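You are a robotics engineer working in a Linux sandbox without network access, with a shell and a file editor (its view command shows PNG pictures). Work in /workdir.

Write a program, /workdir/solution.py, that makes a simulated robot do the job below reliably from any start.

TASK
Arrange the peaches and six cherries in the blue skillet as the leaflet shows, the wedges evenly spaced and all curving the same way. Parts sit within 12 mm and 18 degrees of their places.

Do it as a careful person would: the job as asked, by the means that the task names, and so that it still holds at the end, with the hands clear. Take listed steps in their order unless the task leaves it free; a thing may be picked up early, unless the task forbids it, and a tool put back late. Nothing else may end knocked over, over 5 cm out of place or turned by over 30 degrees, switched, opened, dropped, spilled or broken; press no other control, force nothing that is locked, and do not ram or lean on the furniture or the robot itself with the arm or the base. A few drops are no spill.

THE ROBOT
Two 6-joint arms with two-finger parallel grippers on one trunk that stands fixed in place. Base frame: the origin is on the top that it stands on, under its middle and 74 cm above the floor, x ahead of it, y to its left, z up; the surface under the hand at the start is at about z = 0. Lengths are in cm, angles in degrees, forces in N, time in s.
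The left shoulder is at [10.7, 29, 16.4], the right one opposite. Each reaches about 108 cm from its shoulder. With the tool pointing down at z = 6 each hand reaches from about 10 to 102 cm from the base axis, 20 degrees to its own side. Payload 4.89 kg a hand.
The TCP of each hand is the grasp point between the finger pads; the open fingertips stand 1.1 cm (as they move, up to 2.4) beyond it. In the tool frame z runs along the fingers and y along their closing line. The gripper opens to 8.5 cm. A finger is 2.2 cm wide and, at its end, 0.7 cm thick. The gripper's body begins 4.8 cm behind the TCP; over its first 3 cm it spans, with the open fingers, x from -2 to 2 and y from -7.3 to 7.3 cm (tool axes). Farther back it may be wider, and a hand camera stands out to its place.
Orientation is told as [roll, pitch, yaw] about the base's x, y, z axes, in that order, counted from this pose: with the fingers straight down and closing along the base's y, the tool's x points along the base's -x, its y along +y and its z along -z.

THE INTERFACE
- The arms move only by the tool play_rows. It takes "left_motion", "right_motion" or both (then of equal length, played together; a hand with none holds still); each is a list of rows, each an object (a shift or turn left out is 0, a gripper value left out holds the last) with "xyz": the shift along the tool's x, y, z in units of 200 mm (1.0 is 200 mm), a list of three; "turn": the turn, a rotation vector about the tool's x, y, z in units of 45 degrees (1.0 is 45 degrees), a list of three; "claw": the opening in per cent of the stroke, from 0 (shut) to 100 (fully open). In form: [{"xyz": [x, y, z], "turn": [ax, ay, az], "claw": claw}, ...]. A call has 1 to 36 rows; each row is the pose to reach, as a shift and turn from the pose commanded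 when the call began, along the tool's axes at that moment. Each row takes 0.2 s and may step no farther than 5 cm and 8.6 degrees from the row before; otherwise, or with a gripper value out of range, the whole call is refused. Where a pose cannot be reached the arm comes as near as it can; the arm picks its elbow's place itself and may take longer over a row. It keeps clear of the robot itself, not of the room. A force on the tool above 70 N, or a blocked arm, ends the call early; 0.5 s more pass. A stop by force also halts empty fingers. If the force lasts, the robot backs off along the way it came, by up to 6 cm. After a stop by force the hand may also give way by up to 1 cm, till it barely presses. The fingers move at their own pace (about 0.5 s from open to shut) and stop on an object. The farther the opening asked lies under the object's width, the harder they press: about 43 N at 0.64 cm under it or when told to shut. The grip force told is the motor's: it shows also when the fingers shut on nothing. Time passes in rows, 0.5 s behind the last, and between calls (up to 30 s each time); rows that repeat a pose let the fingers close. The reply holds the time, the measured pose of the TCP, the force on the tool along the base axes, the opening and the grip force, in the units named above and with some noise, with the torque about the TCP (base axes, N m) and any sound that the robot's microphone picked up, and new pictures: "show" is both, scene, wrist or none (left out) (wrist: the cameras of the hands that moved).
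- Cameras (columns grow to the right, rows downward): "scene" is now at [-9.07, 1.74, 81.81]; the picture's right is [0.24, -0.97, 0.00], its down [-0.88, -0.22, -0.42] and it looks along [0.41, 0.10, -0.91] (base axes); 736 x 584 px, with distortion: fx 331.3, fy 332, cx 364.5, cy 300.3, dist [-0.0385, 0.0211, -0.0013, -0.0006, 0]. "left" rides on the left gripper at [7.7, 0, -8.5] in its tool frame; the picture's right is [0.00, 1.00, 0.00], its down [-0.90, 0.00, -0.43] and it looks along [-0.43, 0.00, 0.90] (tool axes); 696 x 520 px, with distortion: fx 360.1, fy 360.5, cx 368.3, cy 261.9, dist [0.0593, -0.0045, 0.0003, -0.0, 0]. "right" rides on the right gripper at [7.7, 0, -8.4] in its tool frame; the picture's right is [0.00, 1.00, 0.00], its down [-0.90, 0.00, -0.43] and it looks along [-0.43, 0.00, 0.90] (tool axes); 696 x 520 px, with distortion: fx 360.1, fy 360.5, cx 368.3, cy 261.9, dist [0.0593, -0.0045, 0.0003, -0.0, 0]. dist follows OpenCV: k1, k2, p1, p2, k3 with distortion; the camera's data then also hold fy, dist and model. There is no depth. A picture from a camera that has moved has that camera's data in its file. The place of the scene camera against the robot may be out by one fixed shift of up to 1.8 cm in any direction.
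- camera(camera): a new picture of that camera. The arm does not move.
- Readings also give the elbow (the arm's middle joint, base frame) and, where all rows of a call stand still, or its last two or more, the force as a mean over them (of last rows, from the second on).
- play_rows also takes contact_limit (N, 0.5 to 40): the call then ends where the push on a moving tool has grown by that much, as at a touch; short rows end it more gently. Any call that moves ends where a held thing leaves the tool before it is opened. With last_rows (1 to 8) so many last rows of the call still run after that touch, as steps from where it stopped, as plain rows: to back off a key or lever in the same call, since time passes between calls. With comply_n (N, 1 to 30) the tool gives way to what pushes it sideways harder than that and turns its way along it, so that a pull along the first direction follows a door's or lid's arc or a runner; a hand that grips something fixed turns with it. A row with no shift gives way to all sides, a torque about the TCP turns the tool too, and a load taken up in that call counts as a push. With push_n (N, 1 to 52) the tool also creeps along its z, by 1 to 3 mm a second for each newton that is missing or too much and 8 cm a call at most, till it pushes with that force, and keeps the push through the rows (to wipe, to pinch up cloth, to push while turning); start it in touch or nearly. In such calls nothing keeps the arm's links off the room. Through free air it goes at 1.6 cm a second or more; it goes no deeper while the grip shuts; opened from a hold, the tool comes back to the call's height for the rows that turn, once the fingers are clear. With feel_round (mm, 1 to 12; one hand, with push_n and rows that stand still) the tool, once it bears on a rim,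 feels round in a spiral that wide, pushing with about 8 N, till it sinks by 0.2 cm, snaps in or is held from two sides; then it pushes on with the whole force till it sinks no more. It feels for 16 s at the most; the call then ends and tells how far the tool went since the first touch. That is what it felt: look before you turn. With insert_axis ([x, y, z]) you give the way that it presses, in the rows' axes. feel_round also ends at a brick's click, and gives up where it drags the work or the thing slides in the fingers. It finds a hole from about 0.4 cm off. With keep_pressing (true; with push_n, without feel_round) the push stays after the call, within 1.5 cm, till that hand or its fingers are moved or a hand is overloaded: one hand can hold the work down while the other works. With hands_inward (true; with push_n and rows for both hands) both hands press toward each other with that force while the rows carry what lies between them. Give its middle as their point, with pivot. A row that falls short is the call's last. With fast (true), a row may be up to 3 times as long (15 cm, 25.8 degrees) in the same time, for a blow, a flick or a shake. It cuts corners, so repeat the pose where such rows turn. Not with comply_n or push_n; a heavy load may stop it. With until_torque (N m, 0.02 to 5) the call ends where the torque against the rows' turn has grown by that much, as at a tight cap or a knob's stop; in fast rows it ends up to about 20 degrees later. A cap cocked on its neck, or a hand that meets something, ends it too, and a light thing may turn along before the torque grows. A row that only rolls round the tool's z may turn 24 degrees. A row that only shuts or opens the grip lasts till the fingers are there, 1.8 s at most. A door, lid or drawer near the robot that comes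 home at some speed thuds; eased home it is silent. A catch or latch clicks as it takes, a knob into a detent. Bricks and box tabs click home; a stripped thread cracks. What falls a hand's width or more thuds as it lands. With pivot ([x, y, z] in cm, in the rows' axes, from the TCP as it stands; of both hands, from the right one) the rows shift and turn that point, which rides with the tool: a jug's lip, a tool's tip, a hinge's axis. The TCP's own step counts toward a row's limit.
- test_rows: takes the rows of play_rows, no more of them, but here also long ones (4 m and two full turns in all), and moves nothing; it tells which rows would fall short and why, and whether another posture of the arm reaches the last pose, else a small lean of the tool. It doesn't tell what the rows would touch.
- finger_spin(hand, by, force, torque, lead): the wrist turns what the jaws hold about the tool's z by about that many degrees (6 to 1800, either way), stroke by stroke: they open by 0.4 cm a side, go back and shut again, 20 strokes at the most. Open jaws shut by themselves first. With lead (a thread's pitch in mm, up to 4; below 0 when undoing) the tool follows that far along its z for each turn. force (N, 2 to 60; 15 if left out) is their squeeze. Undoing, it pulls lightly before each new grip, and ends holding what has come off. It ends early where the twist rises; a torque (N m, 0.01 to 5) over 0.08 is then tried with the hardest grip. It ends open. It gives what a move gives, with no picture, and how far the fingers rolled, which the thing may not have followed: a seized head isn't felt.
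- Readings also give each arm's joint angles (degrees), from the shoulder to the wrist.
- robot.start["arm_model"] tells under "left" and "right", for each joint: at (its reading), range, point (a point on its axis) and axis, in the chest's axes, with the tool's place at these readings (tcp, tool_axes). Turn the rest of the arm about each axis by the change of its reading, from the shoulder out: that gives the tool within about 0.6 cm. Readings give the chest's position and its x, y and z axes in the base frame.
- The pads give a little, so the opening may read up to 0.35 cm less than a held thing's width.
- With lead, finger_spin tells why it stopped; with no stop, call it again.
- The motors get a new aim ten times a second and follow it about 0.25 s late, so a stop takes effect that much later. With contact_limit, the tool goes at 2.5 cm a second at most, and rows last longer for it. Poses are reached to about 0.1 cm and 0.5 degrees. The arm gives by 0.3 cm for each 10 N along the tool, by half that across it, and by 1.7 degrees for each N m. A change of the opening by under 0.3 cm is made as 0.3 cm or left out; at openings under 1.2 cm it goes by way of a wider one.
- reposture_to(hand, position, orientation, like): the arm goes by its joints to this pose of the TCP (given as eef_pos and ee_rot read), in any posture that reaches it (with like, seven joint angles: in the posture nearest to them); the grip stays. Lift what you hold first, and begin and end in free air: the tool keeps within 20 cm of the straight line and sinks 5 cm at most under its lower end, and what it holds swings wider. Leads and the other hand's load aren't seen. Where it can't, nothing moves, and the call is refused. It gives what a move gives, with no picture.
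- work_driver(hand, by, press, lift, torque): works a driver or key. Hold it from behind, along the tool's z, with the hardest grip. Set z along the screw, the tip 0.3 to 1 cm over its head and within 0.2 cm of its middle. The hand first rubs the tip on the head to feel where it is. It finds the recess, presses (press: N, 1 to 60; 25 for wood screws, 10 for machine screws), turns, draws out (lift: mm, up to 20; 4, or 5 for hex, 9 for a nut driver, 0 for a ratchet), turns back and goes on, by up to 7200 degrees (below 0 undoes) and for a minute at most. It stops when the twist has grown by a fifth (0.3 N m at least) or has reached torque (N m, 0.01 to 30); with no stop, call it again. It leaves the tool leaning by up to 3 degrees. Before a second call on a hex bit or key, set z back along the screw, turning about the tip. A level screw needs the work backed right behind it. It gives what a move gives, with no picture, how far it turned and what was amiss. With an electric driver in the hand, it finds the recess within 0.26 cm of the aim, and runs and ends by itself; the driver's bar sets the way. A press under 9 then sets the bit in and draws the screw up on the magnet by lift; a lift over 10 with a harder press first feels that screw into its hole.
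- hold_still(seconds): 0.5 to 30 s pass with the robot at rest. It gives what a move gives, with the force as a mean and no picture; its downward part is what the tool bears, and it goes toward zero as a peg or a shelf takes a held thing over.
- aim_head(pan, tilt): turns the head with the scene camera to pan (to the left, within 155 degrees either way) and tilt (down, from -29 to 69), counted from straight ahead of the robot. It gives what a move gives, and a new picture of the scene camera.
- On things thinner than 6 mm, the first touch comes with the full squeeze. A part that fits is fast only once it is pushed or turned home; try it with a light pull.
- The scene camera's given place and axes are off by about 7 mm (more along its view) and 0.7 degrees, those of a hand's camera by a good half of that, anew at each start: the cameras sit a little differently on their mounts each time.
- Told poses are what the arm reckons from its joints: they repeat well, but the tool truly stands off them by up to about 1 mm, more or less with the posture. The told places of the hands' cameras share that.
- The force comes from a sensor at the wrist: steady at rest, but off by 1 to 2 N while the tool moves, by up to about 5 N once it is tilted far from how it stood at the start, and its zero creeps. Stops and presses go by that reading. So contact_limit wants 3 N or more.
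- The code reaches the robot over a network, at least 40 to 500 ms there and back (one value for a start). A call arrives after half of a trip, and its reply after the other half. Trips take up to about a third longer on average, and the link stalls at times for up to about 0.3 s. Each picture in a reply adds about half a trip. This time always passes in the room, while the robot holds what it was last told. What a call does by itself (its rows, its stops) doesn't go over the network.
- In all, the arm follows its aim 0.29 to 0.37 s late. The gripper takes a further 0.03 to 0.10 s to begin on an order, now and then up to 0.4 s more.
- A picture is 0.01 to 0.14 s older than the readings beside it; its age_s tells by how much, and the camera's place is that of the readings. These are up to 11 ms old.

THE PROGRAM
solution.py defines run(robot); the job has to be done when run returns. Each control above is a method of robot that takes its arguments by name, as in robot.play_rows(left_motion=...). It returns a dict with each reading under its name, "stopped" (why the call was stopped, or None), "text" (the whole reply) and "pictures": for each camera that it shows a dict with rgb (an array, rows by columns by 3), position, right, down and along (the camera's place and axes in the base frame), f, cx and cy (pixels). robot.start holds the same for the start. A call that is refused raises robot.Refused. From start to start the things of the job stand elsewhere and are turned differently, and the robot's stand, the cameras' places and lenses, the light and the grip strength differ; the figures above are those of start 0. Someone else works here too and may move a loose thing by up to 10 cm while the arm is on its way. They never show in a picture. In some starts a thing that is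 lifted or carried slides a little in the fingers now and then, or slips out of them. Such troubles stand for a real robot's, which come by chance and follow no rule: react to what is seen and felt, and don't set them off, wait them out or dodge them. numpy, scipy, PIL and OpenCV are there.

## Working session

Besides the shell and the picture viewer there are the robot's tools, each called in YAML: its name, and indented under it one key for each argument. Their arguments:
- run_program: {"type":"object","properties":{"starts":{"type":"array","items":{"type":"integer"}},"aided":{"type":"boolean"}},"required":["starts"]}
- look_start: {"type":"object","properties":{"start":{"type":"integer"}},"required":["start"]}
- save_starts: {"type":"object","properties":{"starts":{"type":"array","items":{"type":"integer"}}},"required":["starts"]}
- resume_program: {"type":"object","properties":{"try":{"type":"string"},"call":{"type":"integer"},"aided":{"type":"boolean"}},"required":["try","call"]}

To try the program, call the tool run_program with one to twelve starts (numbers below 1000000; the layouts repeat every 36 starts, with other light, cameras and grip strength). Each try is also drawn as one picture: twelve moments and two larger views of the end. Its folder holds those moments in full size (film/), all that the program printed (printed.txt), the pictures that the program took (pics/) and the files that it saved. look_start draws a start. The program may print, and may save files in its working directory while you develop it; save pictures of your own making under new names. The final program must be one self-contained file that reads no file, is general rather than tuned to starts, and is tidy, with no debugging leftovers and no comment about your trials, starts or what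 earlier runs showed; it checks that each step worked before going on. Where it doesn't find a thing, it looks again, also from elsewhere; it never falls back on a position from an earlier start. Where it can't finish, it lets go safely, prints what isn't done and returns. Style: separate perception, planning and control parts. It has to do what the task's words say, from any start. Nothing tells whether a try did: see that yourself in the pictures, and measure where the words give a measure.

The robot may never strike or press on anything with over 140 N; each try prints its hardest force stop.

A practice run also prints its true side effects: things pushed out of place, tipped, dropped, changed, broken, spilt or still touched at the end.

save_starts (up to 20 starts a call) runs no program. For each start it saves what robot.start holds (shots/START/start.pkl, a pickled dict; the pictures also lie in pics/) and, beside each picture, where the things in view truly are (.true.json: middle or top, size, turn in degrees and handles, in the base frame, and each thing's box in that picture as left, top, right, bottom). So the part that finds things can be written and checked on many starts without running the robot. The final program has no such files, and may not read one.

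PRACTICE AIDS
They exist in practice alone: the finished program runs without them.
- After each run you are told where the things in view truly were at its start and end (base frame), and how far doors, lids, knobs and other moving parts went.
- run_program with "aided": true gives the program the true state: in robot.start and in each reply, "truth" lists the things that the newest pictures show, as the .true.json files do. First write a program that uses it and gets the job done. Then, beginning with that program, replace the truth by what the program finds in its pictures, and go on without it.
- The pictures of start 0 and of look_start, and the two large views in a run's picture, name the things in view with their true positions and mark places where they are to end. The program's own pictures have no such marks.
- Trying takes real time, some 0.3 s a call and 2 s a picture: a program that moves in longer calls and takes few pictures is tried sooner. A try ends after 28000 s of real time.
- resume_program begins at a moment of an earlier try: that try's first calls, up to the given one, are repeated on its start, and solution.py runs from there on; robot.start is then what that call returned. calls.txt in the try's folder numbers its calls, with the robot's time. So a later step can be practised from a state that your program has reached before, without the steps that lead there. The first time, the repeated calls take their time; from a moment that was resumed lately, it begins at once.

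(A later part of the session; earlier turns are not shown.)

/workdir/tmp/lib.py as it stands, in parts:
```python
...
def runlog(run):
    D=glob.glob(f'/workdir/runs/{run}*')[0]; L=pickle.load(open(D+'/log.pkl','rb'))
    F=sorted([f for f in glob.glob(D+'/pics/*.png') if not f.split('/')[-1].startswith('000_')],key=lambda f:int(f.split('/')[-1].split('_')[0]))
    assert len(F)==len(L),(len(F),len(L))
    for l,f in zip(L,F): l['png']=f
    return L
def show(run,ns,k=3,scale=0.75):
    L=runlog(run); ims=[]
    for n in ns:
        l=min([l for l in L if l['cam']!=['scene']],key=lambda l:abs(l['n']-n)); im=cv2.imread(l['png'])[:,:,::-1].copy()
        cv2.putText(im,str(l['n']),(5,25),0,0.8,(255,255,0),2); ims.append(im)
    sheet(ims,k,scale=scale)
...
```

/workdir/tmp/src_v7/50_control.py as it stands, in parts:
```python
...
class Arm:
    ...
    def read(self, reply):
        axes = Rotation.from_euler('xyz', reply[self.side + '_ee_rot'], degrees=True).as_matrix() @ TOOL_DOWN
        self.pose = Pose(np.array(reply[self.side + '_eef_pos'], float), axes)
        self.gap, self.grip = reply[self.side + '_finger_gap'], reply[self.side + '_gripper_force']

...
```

```bash
cd /workdir; tail -c +29001 src/40_planning.py; cat src/50_control.py
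```

```text
f roughly and other.kind is not HALF]
        pushes = WEDGE_PUSHES + ROUGH_PUSHES * roughly if piece.kind is WEDGE else ROUND_PUSHES
        ways = {push: self.pushes(piece, push) for push in pushes}
        if piece.kind is WEDGE and (piece.is_boat or not self.obstacles.entangled(piece, piece)):
            ways.update({sense: self.swivels(piece, sense) for sense in (-1, 1)})
        enough = self.shortfall(piece, piece) - least_gain
        snug = min(-0.2, self.obstacles.room_for(piece, piece, *shoved) - 0.1)
        options = []
        for way, degrees in ways.items():
            for outcome, effort, strokes in degrees:
                if self.attempts.used_up(piece, way) or self.obstacles.room_for(outcome, piece, *shoved) < snug:
                    break
                if (shortfall := self.shortfall(outcome, piece)) < enough:
                    options.append((shortfall + effort + 0.6 * self.attempts.count(piece, way), way, strokes))
        for _, way, strokes in sorted(options, key=lambda option: option[0]):
            if stroke := self.easiest(strokes, piece, *shoved):
                self.attempts.note(piece, way)
                return stroke
        return None

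    # ------------------------------------------------------------ drawing the skillet along

    def ways_from(self, piece):
        """Shifts of the skillet that leave more room beside a piece, the best first. None goes toward the leaflet."""
        def worth(shift):
            shoving = max((RIM_RADIUS - 0.5 + inside_by(tray, centre + shift) for tray in self.world.trays), default=0)
            return apart(centre + shift, piece.at) - 0.6 * max(0.0, shoving)

        centre = self.world.skillet.centre
        shifts = [length * heading(bearing(centre - piece.at) + swing)
                  for length in (2.8, LONGEST_DRAW) for swing in range(-75, 90, 15)]
        return sorted((shift for shift in shifts if shift[0] < 0.5), key=worth, reverse=True)

    def draw(self, shifts):
        """The first of these shifts that a fingertip inside the skillet's wall can make, and its pose; or None."""
        for shift, spin in product(shifts, (90, -90)):
            point = self.world.skillet.centre + (CARAMEL_RADIUS - 0.5) * heading(bearing(shift)) + UP * (RIM_HEIGHT - 1)
            pose = standing(point, tool_axes(bearing(shift) + spin), SHUT)
            if self.obstacles.cost([pose], SHUT) < 4.5 and self.in_reach([pose, pose.shifted(shift)], 0.0):
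                return shift, pose
        return None


# ======================================================================================
# Control
# ======================================================================================

class Trouble(Exception):
    """A step did not go as planned, so that the worktop has to be looked over again."""


def spaced(start, way, step):
    """The way cut into steps that are short enough for one row each."""
    steps = []
    for goal in way:
        if steps and mismatch(start, goal) < 0.01:
            continue
        swing = Rotation.from_matrix(start.R.T @ goal.R).as_rotvec(degrees=True)
        count = max(1, math.ceil(np.linalg.norm(goal.p - start.p) / step), math.ceil(np.linalg.norm(swing) / 8))
        steps += [Pose(start.p + (goal.p - start.p) * share,
                       start.R @ Rotation.from_rotvec(swing * share, degrees=True).as_matrix())
                  for share in np.arange(1, count + 1) / count]
        start = goal
    return steps


class Arm:
    """One arm with its gripper and its camera."""

    MOST_ROWS = 36
    HEIGHTS = TRAVEL_HEIGHT, 18, 26

    def __init__(self, robot, side):
        self.robot, self.side = robot, side
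        self.kinematics = Kinematics(robot.start['arm_model'][side], np.array(robot.start['chest position']))
        self.rest = Pose(self.kinematics.base + [31, 6 if side == 'left' else -6, 33], tool_axes(0))
        self.misfit, self.white = None, None
        self.load, self.taken_at, self.release_gap = None, None, OPEN
        self.tried = []
        self.read(robot.start)
        self.aim = self.pose

    def read(self, reply):
        axes = Rotation.from_euler('xyz', reply[self.side + '_ee_rot'], degrees=True).as_matrix() @ TOOL_DOWN
        self.pose = Pose(np.array(reply[self.side + '_eef_pos'], float), axes)
        self.gap, self.grip = reply[self.side + '_finger_gap'], reply[self.side + '_gripper_force']

    def look(self):
        data = self.robot.camera(camera=self.side)['pictures'][self.side]
        hand = self.pose.p + fingertip_corners(self.pose.R, self.gap + 0.6)
        if self.load:
            hand = np.vstack([hand + self.pose.R @ [side, 0, 1] for side in (-3, 3)])
        picture = Picture(data, self.misfit, self.white, hand)
        self.white = picture.white
        return picture

    # ------------------------------------------------------------ moving

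    def rows(self, poses, gap=None):
        """The poses as rows. Their turns run on past half a turn, as the way through them does."""
        to_tool, rows, before = self.aim.R.T, [], np.zeros(3)
        for pose in poses:
            swing = Rotation.from_matrix(to_tool @ pose.R).as_rotvec(degrees=True)
            if np.linalg.norm(swing - before) > 180:
                swing -= 360 * swing / max(np.linalg.norm(swing), 1e-9)
            before = swing
            rows.append({'xyz': (to_tool @ (pose.p - self.aim.p) / 20).tolist(), 'turn': (swing / 45).tolist()})
            if gap is not None:
                rows[-1]['claw'] = 100 * gap / OPEN
        return {self.side + '_motion': rows}

    def play(self, poses, gap=None, **options):
        """One call of the robot. Returns why it stopped early, or None."""
        try:
            reply = self.robot.play_rows(**self.rows(poses, gap), **options)
        except self.robot.Refused as refusal:
            raise Trouble(f'a move was refused ({refusal})') from refusal
        self.read(reply)
        arrived = not reply['stopped'] and mismatch(self.pose, poses[-1]) < 0.6
        self.aim = poses[-1] if arrived else self.pose
        return reply['stopped']

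    def move(self, way, gap=None, step=4.5, contact=None):
        """Go through these poses. Returns False if the contact force was met before the end."""
        steps = spaced(self.aim, way, step)
        options = {} if contact is None else {'contact_limit': contact}
        for _ in range(12):
            batch = steps[:self.MOST_ROWS]
            stopped = self.play(batch, gap, **options)
            if self.load and not self.holds(self.load):
                lost, self.load = self.load, None
                raise Trouble(f'the {lost.name} slipped out of the jaws')
            if not stopped:
                done = len(batch)
            elif 'left the tool' in stopped:
                done = int(np.argmin([mismatch(self.aim, pose) for pose in batch]))
            elif contact and 'as much as was asked' in stopped:
                return False
            else:
                raise Trouble(stopped)
            if done == len(steps):
                return True
            steps = spaced(self.aim, steps[done:], step + 0.01)
        raise Trouble(f'the {self.side} arm keeps being stopped')

    def short_rows(self, way):
        """The numbers of the poses on a way that the robot says it would not reach."""
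        try:
            listed = re.search(r'fall short: row ([\d, ]+)', self.robot.test_rows(**self.rows(way))['text'])
        except self.robot.Refused:
            return [len(way)]
        return [int(number) for number in re.findall(r'\d+', listed.group(1))] if listed else []

    def can_go(self, poses):
        """Whether the robot says that the arm gets down to and through these poses, not yet tried twice in vain."""
        if sum(mismatch(poses[0], other) < 0.8 for other in self.tried) > 1:
            return False
        *across, above, _ = self.kinematics.route(self.aim, poses[0], self.HEIGHTS[-1])
        return max(self.short_rows([*across, above, poses[0].raised(4), *poses]), default=0) <= len(across)

    def travel(self, pose, gap=None):
        """Go to a pose by the lowest way that is clear. The jaws narrow on setting out, but widen on arrival."""
        widen = gap is not None and gap > self.gap + 1.5
        for height in self.HEIGHTS:
            way = self.kinematics.route(self.aim, pose, height)
            if not self.short_rows(way):
                break
        self.move(way, None if widen else gap)
        if widen or mismatch(self.pose, pose) > 0.6:
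            self.move([pose], gap)
        if mismatch(self.pose, pose) > 0.6:
            raise Trouble(f'the {self.side} arm fell short')

    def rise(self):
        """Go straight up to the height of travel, gently at first."""
        lifts = [lift for lift in (0.5, 1.4, 2.5) if self.aim.p[2] + lift < TRAVEL_HEIGHT]
        self.move([self.aim.raised(lift) for lift in lifts] + [hover(self.aim)])

    def descend(self, pose):
        """Come down on a pose, feeling for anything in the way. Returns how far above it the hand stops."""
        self.move([hover(pose, self.aim.p[2] - 1), pose.raised(2.4), *(pose.raised(0.4 * n) for n in range(5, -1, -1))],
                  contact=3.5)
        return self.aim.p[2] - pose.p[2]

    # ------------------------------------------------------------ handling fruit

    def jaws(self, gap):
        self.play([self.aim], gap)

    def holds(self, kind):
        return self.grip > 1.0 and self.gap > kind.asked_gap + 0.03

    def close_on(self, stance):
        """Close the jaws round a piece. Returns False as soon as it does not feel as it should.

        At a wedge the jaws feel for the floor first, and stay just above it while they narrow.
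        """
        kind = stance.piece.kind
        if kind is WEDGE:
            self.move([stance.pose.raised(-0.7)], step=0.1, contact=3)
            floor = self.aim.p[2] - stance.pose.p[2]
            if floor > 0.12:
                return False
            for gaps in ((kind.open_gap,), (2.3,), (kind.near_gap, kind.held_gap)):
                self.move([grasp_pose(stance.piece, stance.hold, gap).raised(floor + 0.15) for gap in gaps], gaps[0])
                if self.grip > 1.5:
                    return False
        else:
            self.jaws(kind.near_gap)
        self.jaws(kind.asked_gap)
        return self.holds(kind)

    def take(self, stance):
        """Take a piece, starting above it with open jaws."""
        kind = stance.piece.kind
        if self.descend(stance.pose.raised(0.4 if kind is WEDGE else 0)) > 0.25:
            raise Trouble(f'a finger met something at the {kind.name}')
        if not self.close_on(stance):
            self.move([self.aim.raised(0.3)], kind.open_gap)
            raise Trouble(f'the jaws did not get the {kind.name}')
        self.lift(kind, kind.release_gap)

    def take_by_horns(self, pose):
        """Take a wedge that lies askew, starting above it with open jaws. They close till they feel it."""
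        self.lower_fingertips(pose)
        for gap in np.arange(6.3, 5.0, -0.3):
            self.jaws(gap)
            if self.grip > 3.5:
                break
        if not self.holds(WEDGE):
            self.jaws(HORN_OPEN)
            raise Trouble('the jaws did not get the horns of the peach wedge')
        self.lift(WEDGE, HORN_OPEN)

    def lift(self, kind, release_gap):
        self.load, self.taken_at, self.release_gap = kind, self.aim, release_gap
        self.rise()

    def put(self, pose, wherever_it_lands=False):
        """Set the held piece down, starting above its place. Returns False if something is in the way."""
        down = self.descend(pose) < 0.9 or wherever_it_lands
        if down:
            self.load = None
            self.jaws(self.release_gap)
        self.rise()
        return down

    def unload(self):
        """Put back what the hand holds, and come up."""
        if self.load:
            self.travel(hover(self.taken_at))
            self.put(self.taken_at, wherever_it_lands=True)
        self.rise()

    def lower_fingertips(self, pose):
        """Come down to a pose, or as near as a low edge under a fingertip allows. Returns the height left."""
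        self.tried.append(pose)
        early = self.descend(pose.raised(0.2))
        if early > 1.0:
            raise Trouble('a fingertip met something on its way down')
        height = early + 0.35 if early > 0.05 else 0.0
        self.move([pose.raised(height)])
        return height

    def stroke(self, stroke):
        """Make a stroke lightly, starting above it."""
        height = self.lower_fingertips(stroke.poses[0])
        first, *rest = [pose.raised(height) for pose in stroke.poses]
        if stroke.slack:
            self.jaws(stroke.gap)
        if not self.move(rest, step=0.4, contact=4):
            self.move(spaced(self.aim, [first], 0.5)[:1])
        if stroke.slack:
            self.move([self.aim.raised(0.35)], stroke.gap + stroke.slack)
        self.rise()

    def draw(self, shift, pose):
        """Draw the skillet along with a fingertip, starting above the place for it."""
        if self.descend(pose) > 0.3:
            raise Trouble('a fingertip met something at the wall of the skillet')
        ahead = heading(bearing(shift))
        self.move([pose.shifted(shift + 0.3 * ahead)], step=0.3, contact=35)
        self.move([self.aim.shifted(-0.6 * ahead)])
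        self.rise()
```

```bash
cd /workdir; cat src/60_job.py; cat dev/harness.py; cat dev/drill.txt; cat tmp/build.sh
```

```text
# ======================================================================================
# The job
# ======================================================================================

CLOSE_VIEWS = (7, 0, 0), (-4, 8, 0), (-4, -8, 0)  # the hand's places from a point, ahead and to the left
MOST_MOVES, MOST_TROUBLES = 220, 45


class NoView(Trouble):
    """A hand cannot get over a place to look at it."""


class Impasse(Trouble):
    """A trouble that trying again is unlikely to mend."""


class Job:
    def __init__(self, robot):
        self.robot = robot
        self.left, self.right = Arm(robot, 'left'), Arm(robot, 'right')
        self.busy = [self.left, self.right]
        self.world = None
        self.tries = Counter()
        self.examined, self.mishaps, self.attempts = [], [], Attempts()
        self.drawn_by = None
        self.steps_done, self.inspected = 0, False

    # ------------------------------------------------------------ taking turns

    def clear_hands(self, but=None):
        for arm in [arm for arm in self.busy if arm is not but]:
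            arm.move([hover(arm.aim, arm.rest.p[2])])
            arm.travel(arm.rest)
            self.busy.remove(arm)

    def use(self, arm):
        """A planner for this arm, with the other one out of its way."""
        self.clear_hands(but=arm)
        self.busy = [arm]
        return Planner(self.world, arm.kinematics, arm.can_go, self.attempts)

    def arm_at(self, point):
        return self.left if point[1] > self.world.skillet.centre[1] else self.right

    # ------------------------------------------------------------ looking

    def view(self, arm, point, height, spin=None):
        pose = self.use(arm).view(point, height, arm.aim.spin if spin is None else spin)
        if pose is None:
            raise NoView(f'the {arm.side} hand finds no place to look from')
        arm.travel(pose, None if arm.load else OPEN)
        return arm.look()

    def two_views(self, arm, point, spin):
        """Two pictures of a place from side by side, the nearer one first."""
        sides = sorted((point + side * heading(spin + 90) for side in (-5, 5)), key=lambda side: apart(side, arm.aim.p))
        return [self.view(arm, side, 26, spin) for side in sides]

    def note_pieces(self, pictures):
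        """Take in what the pictures show. A piece that could not be taken twice over cannot lie as it seems to."""
        self.world.pieces = [replace(piece, askew=True) if sum(apart(piece.at, spot) < 0.7 for spot in self.mishaps) > 1
                             else piece for piece in find_pieces(pictures, self.world)]

    def examine(self, arm, point):
        """See from three sides and from near by how the fruit lies about a point, if need be under the skillet's flare."""
        outward = arm.kinematics.outward(point)
        spin = outward + 180 * (abs(wrap(arm.aim.spin - outward)) > 90)
        if self.world.beside_skillet(point, 5):
            spin = bearing(self.world.skillet.centre - point)
        with suppress(NoView):
            self.note_pieces([self.view(arm, point + turn(UP, spin) @ offset, 16, spin) for offset in CLOSE_VIEWS])
        self.examined += [piece for piece in self.world.pieces if apart(piece.at, point) < 6]

    def is_examined(self, piece):
        return piece.kind is not WEDGE or any(
            fits(piece, other, SAME) and piece.askew == other.askew for other in self.examined)

    def look_again(self, arm, piece, tolerance):
        """The piece as the hand over it sees it now. It has to lie as it was thought to."""
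        now = follow(arm.look(), self.world, piece)
        self.world.pieces.remove(piece)
        if now is None or not fits(now, piece, tolerance):
            raise Trouble(f'the {piece.kind.name} does not lie as it should')
        self.world.pieces.append(now)
        return now

    def find_dishes(self):
        """The skillet and the trays as the head sees them, looking other ways while one is missing."""
        self.clear_hands()
        worlds = []
        for pan, tilt in ((0, 65), (20, 60), (-20, 60), (0, 50)):
            picture = Picture(self.robot.aim_head(pan=pan, tilt=tilt)['pictures']['scene'])
            centre = spot_skillet(picture)
            handle = None if centre is None else find_handle(picture, centre)
            if handle is not None:
                worlds.append(World(Skillet(centre, handle), find_trays(picture)))
                if len(worlds[-1].trays) > 1:
                    break
        if not worlds:
            raise Impasse('the skillet is not to be seen')
        return max(worlds, key=lambda world: len(world.trays))

    def measure_skillet(self, arm):
        skillet = self.world.skillet
        pictures = self.two_views(arm, skillet.centre, skillet.handle + 90)
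        rough = spot_skillet(pictures[0])
        centres = [] if rough is None else [fit_rim(picture, rough, 2.0) for picture in pictures]
        if not centres or any(centre is None for centre in centres):
            raise Trouble('the skillet is not where it was')
        centre = np.mean(centres, axis=0)
        if arm.misfit is None:
            views = pictures + [self.view(arm, centre, 16, arm.aim.spin + 120) for _ in range(2)]
            arm.misfit, centre = calibrate(views, centre)
            pictures = [Picture(picture.data, arm.misfit, arm.white, picture.hand) for picture in pictures]
        handles = [handle for picture in pictures if (handle := find_handle(picture, centre)) is not None]
        handle = bearing(sum(map(heading, handles))) if handles else skillet.handle
        if apart(centre, skillet.centre) > 0.4:
            self.world.pieces = [piece for piece in self.world.pieces if not self.world.in_skillet(piece.at)]
        self.world.skillet = Skillet(centre, handle)
        self.note_pieces(pictures)
        self.inspected = True

    def measure_tray(self, arm, index):
        for _ in range(3):
            tray = self.world.trays[index]
            middle = tray.mean(axis=0)
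            short_side = min(tray[1] - tray[0], tray[2] - tray[1], key=np.linalg.norm)
            pictures = self.two_views(arm, middle, bearing(short_side * np.sign(short_side[0])))
            seen = min(find_trays(pictures[0]), key=lambda other: apart(other.mean(axis=0), middle), default=tray)
            self.world.trays[index] = seen
            if apart(seen.mean(axis=0), middle) < 3.5:
                break
        self.note_pieces(pictures)

    def look_over(self, arm):
        """Measure the skillet and the trays on this arm's side, with the fruit in and near them."""
        self.measure_skillet(arm)
        for index, tray in enumerate(self.world.trays):
            if self.arm_at(tray.mean(axis=0)) is arm:
                with suppress(NoView):
                    self.measure_tray(arm, index)

    def survey(self):
        self.world = self.find_dishes()
        for arm in (self.left, self.right):
            self.look_over(arm)
        if not self.tries:
            self.examined = [piece for piece in self.world.pieces if not piece.askew]

    def search(self, kind):
        """Look all round the dishes until one more piece of a kind turns up."""
        def count():
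            return sum(piece.kind is kind for piece in self.world.pieces)

        known, centre = count(), self.world.skillet.centre
        spots = []
        for spot in [*centre + around(8) * 21, *along_outline(self.world.dishes_outline(), 3), centre]:
            if all(apart(spot, other) > 13 for other in spots):
                spots.append(spot)
        while spots and count() <= known:
            spots.sort(key=lambda spot: -apart(spot, self.busy[0].aim.p))
            spot = spots.pop()
            with suppress(NoView):
                self.note_pieces(self.two_views(self.arm_at(spot), spot, bearing(centre - spot)))
        if count() <= known:
            raise Impasse(f'a {kind.name} is missing')

    # ------------------------------------------------------------ moving fruit

    def fetch(self, arm, piece, stance):
        """Take a piece up, after a last look at it."""
        arm.travel(hover(stance.pose), piece.kind.open_gap)
        self.mishaps.append(piece.at)
        now = self.look_again(arm, piece, SAME if piece.kind is WEDGE else ALLOWED)
        swing = wrap(now.yaw - piece.yaw) if piece.kind is WEDGE else 0
        seen = replace(stance.piece, at=now.at, yaw=stance.piece.yaw + swing)
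        arm.take(replace(stance, piece=seen, pose=grasp_pose(seen, stance.hold, piece.kind.open_gap)))
        self.forget(now)

    def forget(self, piece):
        """Forget a piece that has left its spot, and the mishaps there."""
        self.world.pieces.remove(piece)
        self.mishaps = [spot for spot in self.mishaps if apart(spot, piece.at) > 1.5]

    def deliver(self, arm, stance, step, index):
        """Set the held piece down on a place, making sure that the skillet has not moved."""
        for attempt in range(3):
            place = self.world.pattern()[step][index]
            if attempt and (stance := self.use(arm).place_stance(place, stance.hold, None)) is None:
                raise Trouble(f'there is no room for the {place.kind.name}')
            arm.travel(hover(stance.pose))
            centre = fit_rim(arm.look(), self.world.skillet.centre, 0.8)
            unmoved = centre is not None and apart(centre, self.world.skillet.centre) < 0.4
            if (unmoved or attempt) and arm.put(stance.set_down, wherever_it_lands=attempt > 0):
                self.tries[step, index] += 1
                self.world.pieces.append(stance.piece)
                self.examined.append(self.look_again(arm, stance.piece, AIMED if place.kind is WEDGE else ALLOWED))
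                return
            self.measure_skillet(arm)

    def bring(self, arm, step, unfilled, pieces):
        """Bring one of these pieces to one of a step's places, if any can be brought."""
        planner, places = self.use(arm), self.world.pattern()[step]
        ready = [piece for piece in pieces if not piece.askew and piece.kind is places[0].kind]
        for index, choice in planner.order(places, unfilled, ready) if ready else []:
            transfer = planner.transfer(choice, places[index])
            if transfer:
                piece, pick, put = transfer
                self.fetch(arm, piece, pick)
                self.deliver(arm, put, step, index)
                return True
        return False

    def park(self, arm, piece):
        """Carry a piece to a spot where it has room, if that can be done."""
        plan = not self.attempts.used_up(piece, 'parking') and self.use(arm).parking(piece)
        if plan:
            self.attempts.note(piece, 'parking')
            pick, put = plan
            self.fetch(arm, piece, pick)
            self.set_aside(arm, put.set_down, put.piece)
        return bool(plan)

    def turn_over(self, arm, wedge):
        """Lift a wedge that lies askew by its horns and lay it flat where it has room, if that can be done."""
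        plan = not self.attempts.used_up(wedge, 'turning over') and self.use(arm).turnover(wedge)
        if plan:
            self.attempts.note(wedge, 'turning over')
            pick, put = plan
            arm.travel(hover(pick.poses[0]), HORN_OPEN)
            arm.take_by_horns(pick.poses[0])
            self.forget(wedge)
            self.set_aside(arm, put.poses[0], put.outcome)
        return bool(plan)

    def set_aside(self, arm, pose, outcome):
        arm.travel(hover(pose))
        arm.put(pose, wherever_it_lands=True)
        self.world.pieces.append(outcome)
        self.examine(arm, outcome.at)

    def work_on(self, arm, piece, stroke):
        """Make a stroke on a piece, if there is one, and see what came of it."""
        if stroke is None:
            return False
        arm.travel(hover(stroke.poses[0]), stroke.gap + stroke.slack)
        self.mishaps.append(piece.at)
        now = piece if piece.askew else self.look_again(arm, piece, AIMED)
        arm.stroke(replace(stroke, poses=[pose.shifted(now.at - piece.at) for pose in stroke.poses]))
        self.forget(now)
        self.world.pieces.append(stroke.outcome)
        self.examine(arm, (now.at + 2 * stroke.outcome.at) / 3)
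        return True

    def draw_skillet(self, arm, piece=None):
        """Draw the skillet a little away from a piece. If it has been drawn away already, draw it back instead."""
        planner = self.use(arm)
        plan = planner.draw(planner.ways_from(piece) if self.drawn_by is None else [-self.drawn_by])
        if plan:
            shift, pose = plan
            arm.travel(hover(pose), SHUT)
            arm.draw(shift, pose)
            self.drawn_by = shift if self.drawn_by is None else None
            self.world.pieces = [other for other in self.world.pieces if not self.world.in_skillet(other.at)]
            self.world.skillet = replace(self.world.skillet, centre=self.world.skillet.centre + shift)
            self.measure_skillet(arm)
        return bool(plan)

    def uncover(self, arm, piece):
        """Move the skillet for the sake of a piece that lies under or close to its flare, if that can be done."""
        if (self.attempts.used_up(piece, 'uncovering')
                or not self.world.beside_skillet(piece.at, 5 if self.drawn_by is None else 1.5)
                or not self.draw_skillet(arm, piece)):
            return False
        self.attempts.note(piece, 'uncovering')
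        self.examine(arm, piece.at)
        return True

    def free(self, arm, pieces, places):
        """Do something for one of these pieces, none of which can be brought to one of the places as it lies."""
        planner = self.use(arm)
        planner.aim_at(places)
        for piece in sorted(pieces, key=lambda piece: planner.shortfall(piece, piece)):
            if (piece.kind is WEDGE and piece.askew and self.turn_over(arm, piece)
                    or self.world.in_skillet(piece.at) and self.park(arm, piece)
                    or self.uncover(arm, piece)
                    or self.work_on(arm, piece, planner.shift(piece, least_gain=0.3))):
                return True
        return False

    def make_room(self, arm, piece, place):
        """Take away a neighbour that bars the way to a piece or to its place."""
        planner = self.use(arm)
        barred = place if any(planner.pick_stance(piece, hold) for hold in holds_for(piece)) else piece
        neighbours = [other for other in self.world.pieces
                      if other is not piece and other.kind is not HALF and apart(other.at, barred.at) < 8
                      and self.world.in_skillet(other.at) == self.world.in_skillet(barred.at)]
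        return any(self.park(arm, other) for other in sorted(neighbours, key=lambda other: apart(other.at, barred.at)))

    def loosen(self, arm, pieces):
        """Shift one of these pieces roughly: for the better if that can be done, else whichever way it can go."""
        planner = self.use(arm)
        return any(self.work_on(arm, piece, planner.shift(piece, least_gain, roughly=True))
                   for least_gain in (0.3, -2.0) for piece in pieces)

    # ------------------------------------------------------------ the steps of the leaflet

    def sort_out(self):
        """The indices of the places that are not filled, step by step, and the pieces that lie in no place."""
        unfilled, loose = [], list(self.world.pieces)
        for step, places in enumerate(self.world.pattern()):
            unfilled.append([])
            for index, place in enumerate(places):
                tolerance = AIMED if step >= self.steps_done and self.tries[step, index] < 2 else ALLOWED
                settled = next((piece for piece in loose if not piece.askew and fits(piece, place, tolerance)), None)
                if settled:
                    loose.remove(settled)
                else:
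                    unfilled[step].append(index)
        return unfilled, loose

    def advance(self, step, unfilled, loose):
        """Do one thing toward filling a step's places. Fruit astray in the skillet is seen to first."""
        place, *_ = places = [self.world.pattern()[step][index] for index in unfilled]
        if self.drawn_by is not None and all(self.world.on_a_dish(piece.at) for piece in loose):
            if any(map(self.draw_skillet, (self.left, self.right))):
                return None
        astray = [piece for piece in loose if self.world.in_skillet(piece.at)]
        wanted = [piece for piece in loose if piece.kind is place.kind]
        pieces = astray or [piece for piece in wanted if self.world.on_a_dish(piece.at)] or wanted
        if not pieces:
            return self.search(place.kind)
        first = self.busy[0] if astray else self.arm_at(pieces[0].at)
        doubtful = next((piece for piece in pieces if not self.is_examined(piece)), None)
        if doubtful:
            return self.examine(first, doubtful.at)
        arms = sorted((self.left, self.right), key=lambda arm: arm is not first)
        if not (any(self.bring(arm, step, unfilled, pieces) or self.free(arm, pieces, places) for arm in arms)
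                or any(self.make_room(arm, pieces[0], place) for arm in arms)
                or any(self.loosen(arm, pieces) for arm in arms)):
            raise Impasse(f'there is no way to bring a {place.kind.name}')

    def go_on(self):
        """Make the next move. A step counts as done once a fresh look has shown it so."""
        unfilled, loose = self.sort_out()
        step = next((step for step, indices in enumerate(unfilled) if indices), len(unfilled))
        if (step > self.steps_done or step == len(unfilled)) and not self.inspected:
            self.measure_skillet(self.busy[0])
        elif step == len(unfilled):
            return False
        else:
            self.steps_done = max(self.steps_done, step)
            try:
                self.advance(step, unfilled[step], loose)
            finally:
                self.inspected = False
        return True

    def take_stock(self):
        """Free the hands and see how things lie: from near by if that will do, else from scratch."""
        for arm in self.busy:
            arm.unload()
        if self.world and len(self.busy) == 1 and self.left.misfit is not None and self.right.misfit is not None:
            with suppress(Trouble):
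                return self.look_over(self.busy[0])
        self.survey()

    def arrange(self):
        troubles, troubled = Counter(), True
        for _ in range(MOST_MOVES):
            try:
                if troubled:
                    self.take_stock()
                troubled = False
                if not self.go_on():
                    return
            except Trouble as trouble:
                print(f'Trouble: {trouble}.')
                troubled = True
                troubles[str(trouble)] += 1
                if sum(troubles.values()) > MOST_TROUBLES or troubles[str(trouble)] > 2 and isinstance(trouble, Impasse):
                    return

    def finish(self):
        """Let go, take the hands clear, and say what is not done."""
        with suppress(Trouble):
            for arm in self.busy:
                arm.unload()
        with suppress(Trouble):
            self.clear_hands()
        if self.world is None:
            print('Not done: the skillet was not found, so no fruit was laid.')
            return
        self.steps_done = len(self.world.pattern())
        missing = [f'{len(indices)} of {len(places)} places for a {places[0].kind.name} are not filled'
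                   for indices, places in zip(self.sort_out()[0], self.world.pattern()) if indices]
        print('Not done: ' + '; '.join(missing) + '.' if missing else 'The fruit lies as the leaflet shows.')


def run(robot):
    job = Job(robot)
    try:
        job.arrange()
    finally:
        job.finish()


# ---- dev harness
import pickle, time as _time, traceback
np.set_printoptions(precision=2, suppress=True, linewidth=200)
DEV = {'truth': [], 'n': 0, 'time': 0, 'log': [], 'depth': 0}
SEED = 0; LIMIT = 2700; MOST_DROPS = 7
class TimeUp(Exception): pass
_TR = open('trace.txt', 'w')
def trace(*a):
    print('%4d %6.1f' % (DEV['n'], DEV['time']), ' ' * DEV['depth'], *a, file=_TR, flush=True)
INJECT = {'peach wedge': 0.0, 'cherry': 0.0, 'peach half': 0.0}
def inject(kw):
    s = 'left' if 'left_motion' in kw else 'right'; arm = getattr(DEV['job'], s); rows = kw[s + '_motion']
    far = np.linalg.norm(np.array(rows[-1]['xyz'])) > 0.4
    if arm.load and far and 'contact_limit' not in kw and arm.aim.p[2] > 10 and DEV['rng'].random() < INJECT[arm.load.name] and DEV['drops'] < MOST_DROPS:
        k = int(len(rows) * DEV['rng'].uniform(0.1, 1.0)); DEV['drops'] += 1
        for row in rows[k:]: row['claw'] = 100 * (arm.load.held_gap + 0.8) / 8.5
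        trace('INJECTED DROP', k, len(rows))
class Spy:
    def __init__(self, robot):
        DEV['rng'] = np.random.default_rng(int(robot.start['pictures']['scene']['rgb'].sum()) + SEED); DEV['drops'] = 0
        self.r = robot; self.start = robot.start; self.Refused = robot.Refused
    def __getattr__(self, name):
        def call(**kw):
            DEV['n'] += 1
            if _time.time() - DEV['t0'] > LIMIT and not DEV.get('over'): DEV['over'] = True; raise TimeUp()
            if name == 'play_rows': inject(kw)
            r = getattr(self.r, name)(**kw)
            DEV['time'] = r.get('time', DEV['time'])
            if r.get('pictures'):
                DEV['truth'] = r.get('truth', [])
                job = DEV.get('job')
                DEV['log'].append(dict(n=DEV['n'], cam=list(r['pictures']), truth=r.get('truth'), arms=job and {a.side: dict(misfit=a.misfit, white=a.white, p=a.pose.p, R=a.pose.R, gap=a.gap, load=a.load and a.load.name) for a in (job.left, job.right)},
                    world=job and job.world and dict(centre=job.world.skillet.centre, handle=job.world.skillet.handle, trays=list(job.world.trays), pieces=[(p.kind.name, p.at, p.yaw, p.roll, p.pitch, p.askew) for p in job.world.pieces])))
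            if name == 'play_rows':
                s = 'left' if 'left_motion' in kw else 'right'
                trace('.', s[0], len(kw[s + '_motion']), np.array(r[s + '_eef_pos']), 'gap %.2f grip %.1f F' % (r[s + '_finger_gap'], r[s + '_gripper_force']), np.array(r[s + '_wrist_force']), (r['stopped'] or '')[:90], r.get('sound', ''))
            elif name == 'test_rows' and 'fall short' in r['text']:
                trace('?', r['text'][:130])
            return r
        return call
def _short(x):
    if isinstance(x, Piece): return '%s%s/%.0f' % (x.kind.name[-5:], x.at, wrap(x.yaw)) + (' roll %.0f pitch %.0f' % (x.roll, x.pitch)) * x.askew
    if isinstance(x, Stance): return '[%s s%d t%d c%.1f]' % (_short(x.piece), x.hold.spin, x.hold.tilt, x.cost)
    if isinstance(x, Stroke): return '%s[%s tilt %.0f gap %.1f len %.1f -> %s]' % ('slide' if x.gap > 4 else 'swivel' if x.slack > 0.9 else 'rake' if x.gap > 3 else 'fork' if x.gap else 'blade', x.poses[0].p - x.poses[0].back * fingertip(x.gap), math.degrees(math.acos(min(1, x.poses[0].back[2]))), x.gap, apart(x.poses[0].p, x.poses[-1].p), _short(x.outcome))
    if isinstance(x, Arm): return x.side
    if isinstance(x, Pose): return 'P%s' % x.p
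    if isinstance(x, (list, tuple)): return '<%d>' % len(x) if len(x) > 3 else '(' + ' '.join(map(_short, x)) + ')'
    if isinstance(x, (Picture, World, Planner)): return ''
    if isinstance(x, Kind): return x.name
    if isinstance(x, float): return '%.2f' % x
    return str(x)[:70]
def _err(p):
    c = [t for t in DEV['truth'] or [] if KINDS.get(t['name']) is p.kind and apart(t['centre'], p.at) < 2.5]
    t = min(c, key=lambda t: apart(t['centre'], p.at), default=None)
    return t and 'err %.2f %.0f tilt %.0f z %.1f' % (apart(t['centre'], p.at), wrap(p.yaw - t['yaw']) * (p.kind is WEDGE), t.get('tilt', 0), t['centre'][2])
def _wrap(cls, name):
    f = getattr(cls, name, None)
    if f is None: return
    def g(self, *a, **k):
        trace(name, *map(_short, a)); DEV['depth'] += 1
        try:
            r = f(self, *a, **k)
            if isinstance(r, Piece): trace('->', _short(r), _err(r))
            elif r is False: trace('-> False')
            return r
        except Trouble as e:
            trace('TROUBLE', e); raise
        finally: DEV['depth'] -= 1
    setattr(cls, name, g)
for _n in [n for n, v in vars(Job).items() if callable(v) and n not in ('__init__', 'use', 'arm_at', 'sort_out', 'clear_hands', 'places', 'go_on', 'view', 'two_views', 'note_pieces', 'is_examined', 'forget', 'set_aside')]: _wrap(Job, _n)
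for _n in ('take', 'put', 'stroke', 'take_by_horns', 'draw'): _wrap(Arm, _n)
_init = Job.__init__
def _init2(self, robot): DEV['job'] = self; _init(self, robot)
Job.__init__ = _init2
KINDS = {'peach wedge': WEDGE, 'peach half': HALF, 'candied cherry': CHERRY}
_note = Job.note_pieces
def _note2(self, pictures):
    old = list(self.world.pieces); _note(self, pictures)
    for p in self.world.pieces:
        if p in old: continue
        trace('  seen', _short(p), _err(p))
    trace('  count', dict(Counter(p.kind.name for p in self.world.pieces)))
Job.note_pieces = _note2
THROW = 0.0; MODES = ['any']
_deliver = Job.deliver
def _deliver2(self, arm, stance, step, index):
    rng = DEV['rng']
    if arm.load is WEDGE and rng.random() < THROW and DEV['drops'] < MOST_DROPS:
        pl = self.use(arm); C = self.world.skillet.centre
        mode = rng.choice(MODES); T = max((t.mean(axis=0) for t in self.world.trays), key=lambda m: m[1])
        def spot():
            if mode == 'gap': return heading(bearing(T - C) + rng.uniform(-35, 40)) * rng.uniform(14.5, 17.5)
            return heading(rng.uniform(0, 360)) * {'any': 11.5 * rng.random() ** 0.4, 'wall': rng.uniform(10, 12.5), 'half': rng.uniform(0, 1)}[mode]
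        for _ in range(30):
            y = rng.uniform(0, 360); pose = Pose(C + UP * rng.uniform(9.5, 12) + spot(), tool_axes(y + stance.hold.spin, rng.choice([26, 26, 50]), y + 90))
            if pl.obstacles.cost([pose], 3, None) < 0.5 and pl.in_reach([pose], 1):
                arm.travel(pose); arm.load = None; arm.jaws(3); DEV['drops'] += 1; trace('THROWN', pose.p); raise Trouble('thrown')
    _deliver(self, arm, stance, step, index)
Job.deliver = _deliver2
_run = run
def run(robot):
    t0 = DEV['t0'] = _time.time()
    try: _run(Spy(robot))
    except Trouble as e: print('TROUBLE', e)
    except TimeUp: print('TIME UP')
    finally:
        job = DEV['job']
        pickle.dump(DEV['log'], open('log.pkl', 'wb'))
        if job.world: print('skillet', job.world.skillet.centre[:2], '%.1f' % job.world.skillet.handle, 'real %.0f' % (_time.time() - t0), 'cpu %.0f' % _time.process_time(), 'drops', DEV['drops'])
_pat=World.pattern
World.pattern=lambda self:_pat(self)[:2]
_adv=Job.advance
def _adv2(self,step,unfilled,loose):
    off=[p for p in loose if not self.world.on_a_dish(p.at) or self.world.in_skillet(p.at)]
    if DEV['drops']>=MOST_DROPS and not off and self.drawn_by is None and sum(p.kind is WEDGE for p in self.world.pieces)==10: print('DRILL DONE'); raise TimeUp()
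    return _adv(self,step,unfilled,off or loose)
Job.advance=_adv2
#!/bin/bash
# usage: build.sh [python lines to append]
cd /workdir; cat src/*.py dev/harness.py > solution.py; [ -n "$1" ] && echo -e "$1" >> solution.py; python3 -m pyflakes solution.py 2>/dev/null; python3 -c "compile(open('solution.py').read(),'s','exec')"
```

```bash
cd /workdir; ls; ls runs 2>/dev/null | tail -5; cat tmp/lib.py; cat tmp/ts.py; python3 tmp/ts.py 056_start12 440 520 | head -80
```

```text
dev
pics
runs
shots
solution.py
src
start0
tmp
055_start31
055_start8
056_start12
056_start24
056_start6
import glob,pickle,json,sys,time
exec(''.join(open(f).read() for f in sorted(glob.glob('/workdir/src/*.py'))))
np.set_printoptions(precision=2,suppress=True,linewidth=200)
def start(i): return pickle.load(open(f'/workdir/shots/{i}/start.pkl','rb'))
def things(s):
    T={}
    for f in glob.glob(f'/workdir/shots/{s}/pics/*.true.json'):
        d=json.load(open(f)); d=d if isinstance(d,list) else d.get('things',d)
        for t in d: T[(t['name'],tuple(t['centre']))]=t
    return list(T.values())
def load(png):
    d={k:(np.array(v) if isinstance(v,list) else v) for k,v in json.load(open(png[:-4]+'.json')).items()}
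    d['rgb']=cv2.imread(png)[:,:,::-1].copy(); return d
def sheet(ims,k,path='/workdir/tmp/a.png',scale=1):
    ims=list(ims)
    while len(ims)%k: ims.append(np.zeros_like(ims[0]))
    im=np.vstack([np.hstack(ims[i:i+k]) for i in range(0,len(ims),k)])
    if scale!=1: im=cv2.resize(im,None,fx=scale,fy=scale,interpolation=cv2.INTER_AREA if scale<1 else cv2.INTER_NEAREST)
    cv2.imwrite(path,im[:,:,::-1] if im.ndim==3 else im)
def runlog(run):
    D=glob.glob(f'/workdir/runs/{run}*')[0]; L=pickle.load(open(D+'/log.pkl','rb'))
    F=sorted([f for f in glob.glob(D+'/pics/*.png') if not f.split('/')[-1].startswith('000_')],key=lambda f:int(f.split('/')[-1].split('_')[0]))
    assert len(F)==len(L),(len(F),len(L))
    for l,f in zip(L,F): l['png']=f
    return L
def show(run,ns,k=3,scale=0.75):
    L=runlog(run); ims=[]
    for n in ns:
        l=min([l for l in L if l['cam']!=['scene']],key=lambda l:abs(l['n']-n)); im=cv2.imread(l['png'])[:,:,::-1].copy()
        cv2.putText(im,str(l['n']),(5,25),0,0.8,(255,255,0),2); ims.append(im)
    sheet(ims,k,scale=scale)
KINDS = {'peach wedge': WEDGE, 'peach half': HALF, 'candied cherry': CHERRY, 'cherry': CHERRY}
def cases(run):
    L=runlog(run); last=L[-1]['arms']
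    for l in L:
        side=l['cam'][0]
        if side=='scene' or not l['world'] or l['arms'][side]['misfit'] is None: continue
        a=l['arms'][side]; w=l['world']
        world=World(Skillet(w['centre'],w['handle']),w['trays'],[Piece(KINDS[n],*r) for n,*r in w['pieces']])
        pic=Picture(load(l['png']),a['misfit'],a['white']); pic.hand=a['p']+fingertip_corners(a['R'],a['gap']+0.6); T=[]
        if a['load']: pic.hand=np.vstack([pic.hand+a['R']@[s,0,1] for s in (-3,3)])
        for t in l['truth'] or []:
            if t['name'] in KINDS:
                k=KINDS[t['name']]; c=np.array(t['centre'],float); rest={WEDGE:0.6,HALF:1.2,CHERRY:0.8}[k]
                p=Piece(k,c-UP*rest,t['yaw']); p.t=t; T.append(p)
        yield l,pic,world,T
def sil(pic,piece):
    m=np.zeros(pic.rgb.shape[:2],np.uint8); px=pic.project(piece.surface)
    for a,b in zip(px,px[1:]): cv2.fillConvexPoly(m,cv2.convexHull(np.int32(np.vstack([a,b])*16)),1,cv2.LINE_8,4)
    return m
import sys,re,glob,math
run=sys.argv[1]; a=int(sys.argv[2]) if len(sys.argv)>2 else 0; b=int(sys.argv[3]) if len(sys.argv)>3 else 1e9
L=[l.rstrip() for l in open(glob.glob('/workdir/runs/'+run)[0]+'/trace.txt')]
def tidy(s):
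    s=re.sub(r'(-?\d+\.\d)\d',r'\1',s); s=re.sub(r'\s+',' ',s).replace('[ ','[').replace(' ]',']').replace('wedge[','w[').replace('roll ','r').replace('pitch ','p').replace('left','L').replace('right','R')
    return re.sub(r'(w\[\S+ \S+) 0\.9\]',r'\1]',s)
def xy(s): return [float(v) for v in re.findall(r'\[\s*(-?[\d.]+)\s+(-?[\d.]+)',s)[-1]]
def result(i,spot,stop='count'):
    best=None; n=0
    for l in L[i+1:]:
        if ' seen ' in l and math.dist(xy(l),spot)<5 and (best is None or math.dist(xy(l),spot)<math.dist(xy(best),spot)): best=l
        if ' count ' in l: break
    return tidy(best[best.index('seen')+5:]) if best else 'nothing new'
last=''
for i,l in enumerate(L):
    m=re.match(r'\s*(\d+)\s+[\d.]+\s+(.*)',l); n=int(m[1]); t=m[2]
    if not a<=n<=b: continue
    nxt=re.sub(r'^\s*\d+\s+[\d.]+\s+','',next((x for x in L[i+1:] if not re.match(r'\s*\d+\s+[\d.]+\s+(\?|\. |clear)',x)),''))
    out=None
    if t.startswith(('THROWN','INJECTED')): out=t[:6]+' '+(result(i,xy(t)) if '[' in t else '')
    elif t.startswith('TROUBLE') and 'thrown' not in t: out=t[:110]
    elif t.startswith('work_on') and not t.endswith('None'):
        stop=any('as much as' in x for x in L[i+1:i+14] if ' . ' in x)
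        out=t[8:]+' => '+result(i,xy(t))+' !'*stop
    elif t.startswith('turn_over') and nxt.startswith('take_by'):
        g=[x for x in L[i+1:i+22] if ' . ' in x]; put=next((x for x in L[i+1:i+30] if re.search(r'\d +put ',x)),None)
        out=t+' g%.1f'%max(float(re.search(r'grip ([\d.]+)',x)[1]) for x in g[:9])+(' => '+result(i,xy(put)) if put else '')
    elif t.startswith('park') and nxt.startswith('fetch'): out=t
    elif t.startswith('deliver'): out='deliver '+t.split()[1][0]+' '+' '.join(t.split()[-2:])
    elif t.startswith(('make_room','search','survey','draw ','loosen')): out=t
    if out and out!=last: print(n,tidy(out)[:230]); last=out
451 THROWN half[29.6 -8.1 0.9]/0 err 0.1 0 tilt 0 z 2.1
485 THROWN nothing new
```

```bash
cd /workdir; python3 tmp/ts.py 056_start12 | tail -40; ls runs/056_start12; python3 - <<'E'
exec(open('tmp/lib.py').read())
L=runlog('056_start12'); print([l['n'] for l in L if 440<l['n']<520])
show('056_start12',[455,459,462,489,492,905])
E
```

```text
2 survey
78 deliver r 0 0
109 deliver l 1 0
130 deliver l 1 9
155 THROWN w[25.9 8.9 0.]/169 r-95 p12 err 0.2 180 tilt 120 z 1.2
187 turn_over L w[26.1 8.8 0.]/170 r-80 p18 g8.6 => w[31.6 16.7 0.5]/168 err 0.0 179 tilt 155 z 1.1
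228 deliver l 1 8
230 TROUBLE the peach wedge slipped out of the jaws
276 THROWN nothing new
345 draw [-0.0 -3.6 0.] P[29.7 -19.6 5.8]
372 turn_over L w[26.0 7.4 0.1]/40 r-105 p9 g8.2 => w[31.5 16.1 0.5]/-10 err 0.0 179 tilt 155 z 1.1
403 draw [0.0 3.6 -0.] P[29.7 0.5 5.8]
428 deliver l 1 8
451 THROWN half[29.6 -8.1 0.9]/0 err 0.1 0 tilt 0 z 2.1
485 THROWN nothing new
529 deliver l 1 1
552 THROWN nothing new
587 draw [0.1 -3.5 0.] P[30.2 -19.8 5.8]
615 L w[28.8 6.4 0.]/140 swivel[[29.0 6.0 0.4] tilt 18 gap 2.7 len 0.3 -> w[28.8 6.4 0.]/120] => w[28.8 6.1 0.]/129 err 0.0 0 tilt 25 z 0.6 !
640 L w[28.8 6.1 0.]/129 swivel[[29.0 5.7 0.7] tilt 18 gap 2.4 len 0.5 -> w[28.8 6.1 0.]/109] => w[28.8 5.7 0.]/114 err 0.1 1 tilt 25 z 0.6
680 deliver l 1 7
682 TROUBLE the peach wedge slipped out of the jaws
703 draw [-0.1 3.5 -0.] P[28.8 0.2 5.8]
740 deliver l 1 5
764 L w[22.0 16.1 0.5]/-20 swivel[[21.7 16.3 0.9] tilt 18 gap 2.7 len 0.3 -> w[22.0 16.1 0.5]/-40] => w[21.8 15.9 0.5]/-40 err 0.0 1 tilt 25 z 1.1
802 deliver l 1 7
812 L w[24.0 21.0 0.5]/-18 swivel[[23.6 21.2 0.9] tilt 18 gap 2.7 len 0.3 -> w[24.0 21.0 0.5]/-38] => w[23.8 21.2 0.5]/-39 err 0.0 -0 tilt 25 z 1.1
846 deliver l 1 2
855 turn_over L w[34.5 10.5 0.5]/-122 r-85 p-15 g8.7 => w[30.0 16.4 0.5]/-62 err 0.1 -180 tilt 155 z 1.1
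900 deliver l 1 6
907 search peach wedge
1090 TROUBLE a peach wedge is missing
1107 search peach wedge
calls.txt
film
film.png
log.pkl
pics
printed.txt
solution.py
trace.txt
[457, 461, 465, 469, 474, 491, 495, 499, 503, 507, 511, 515]
```

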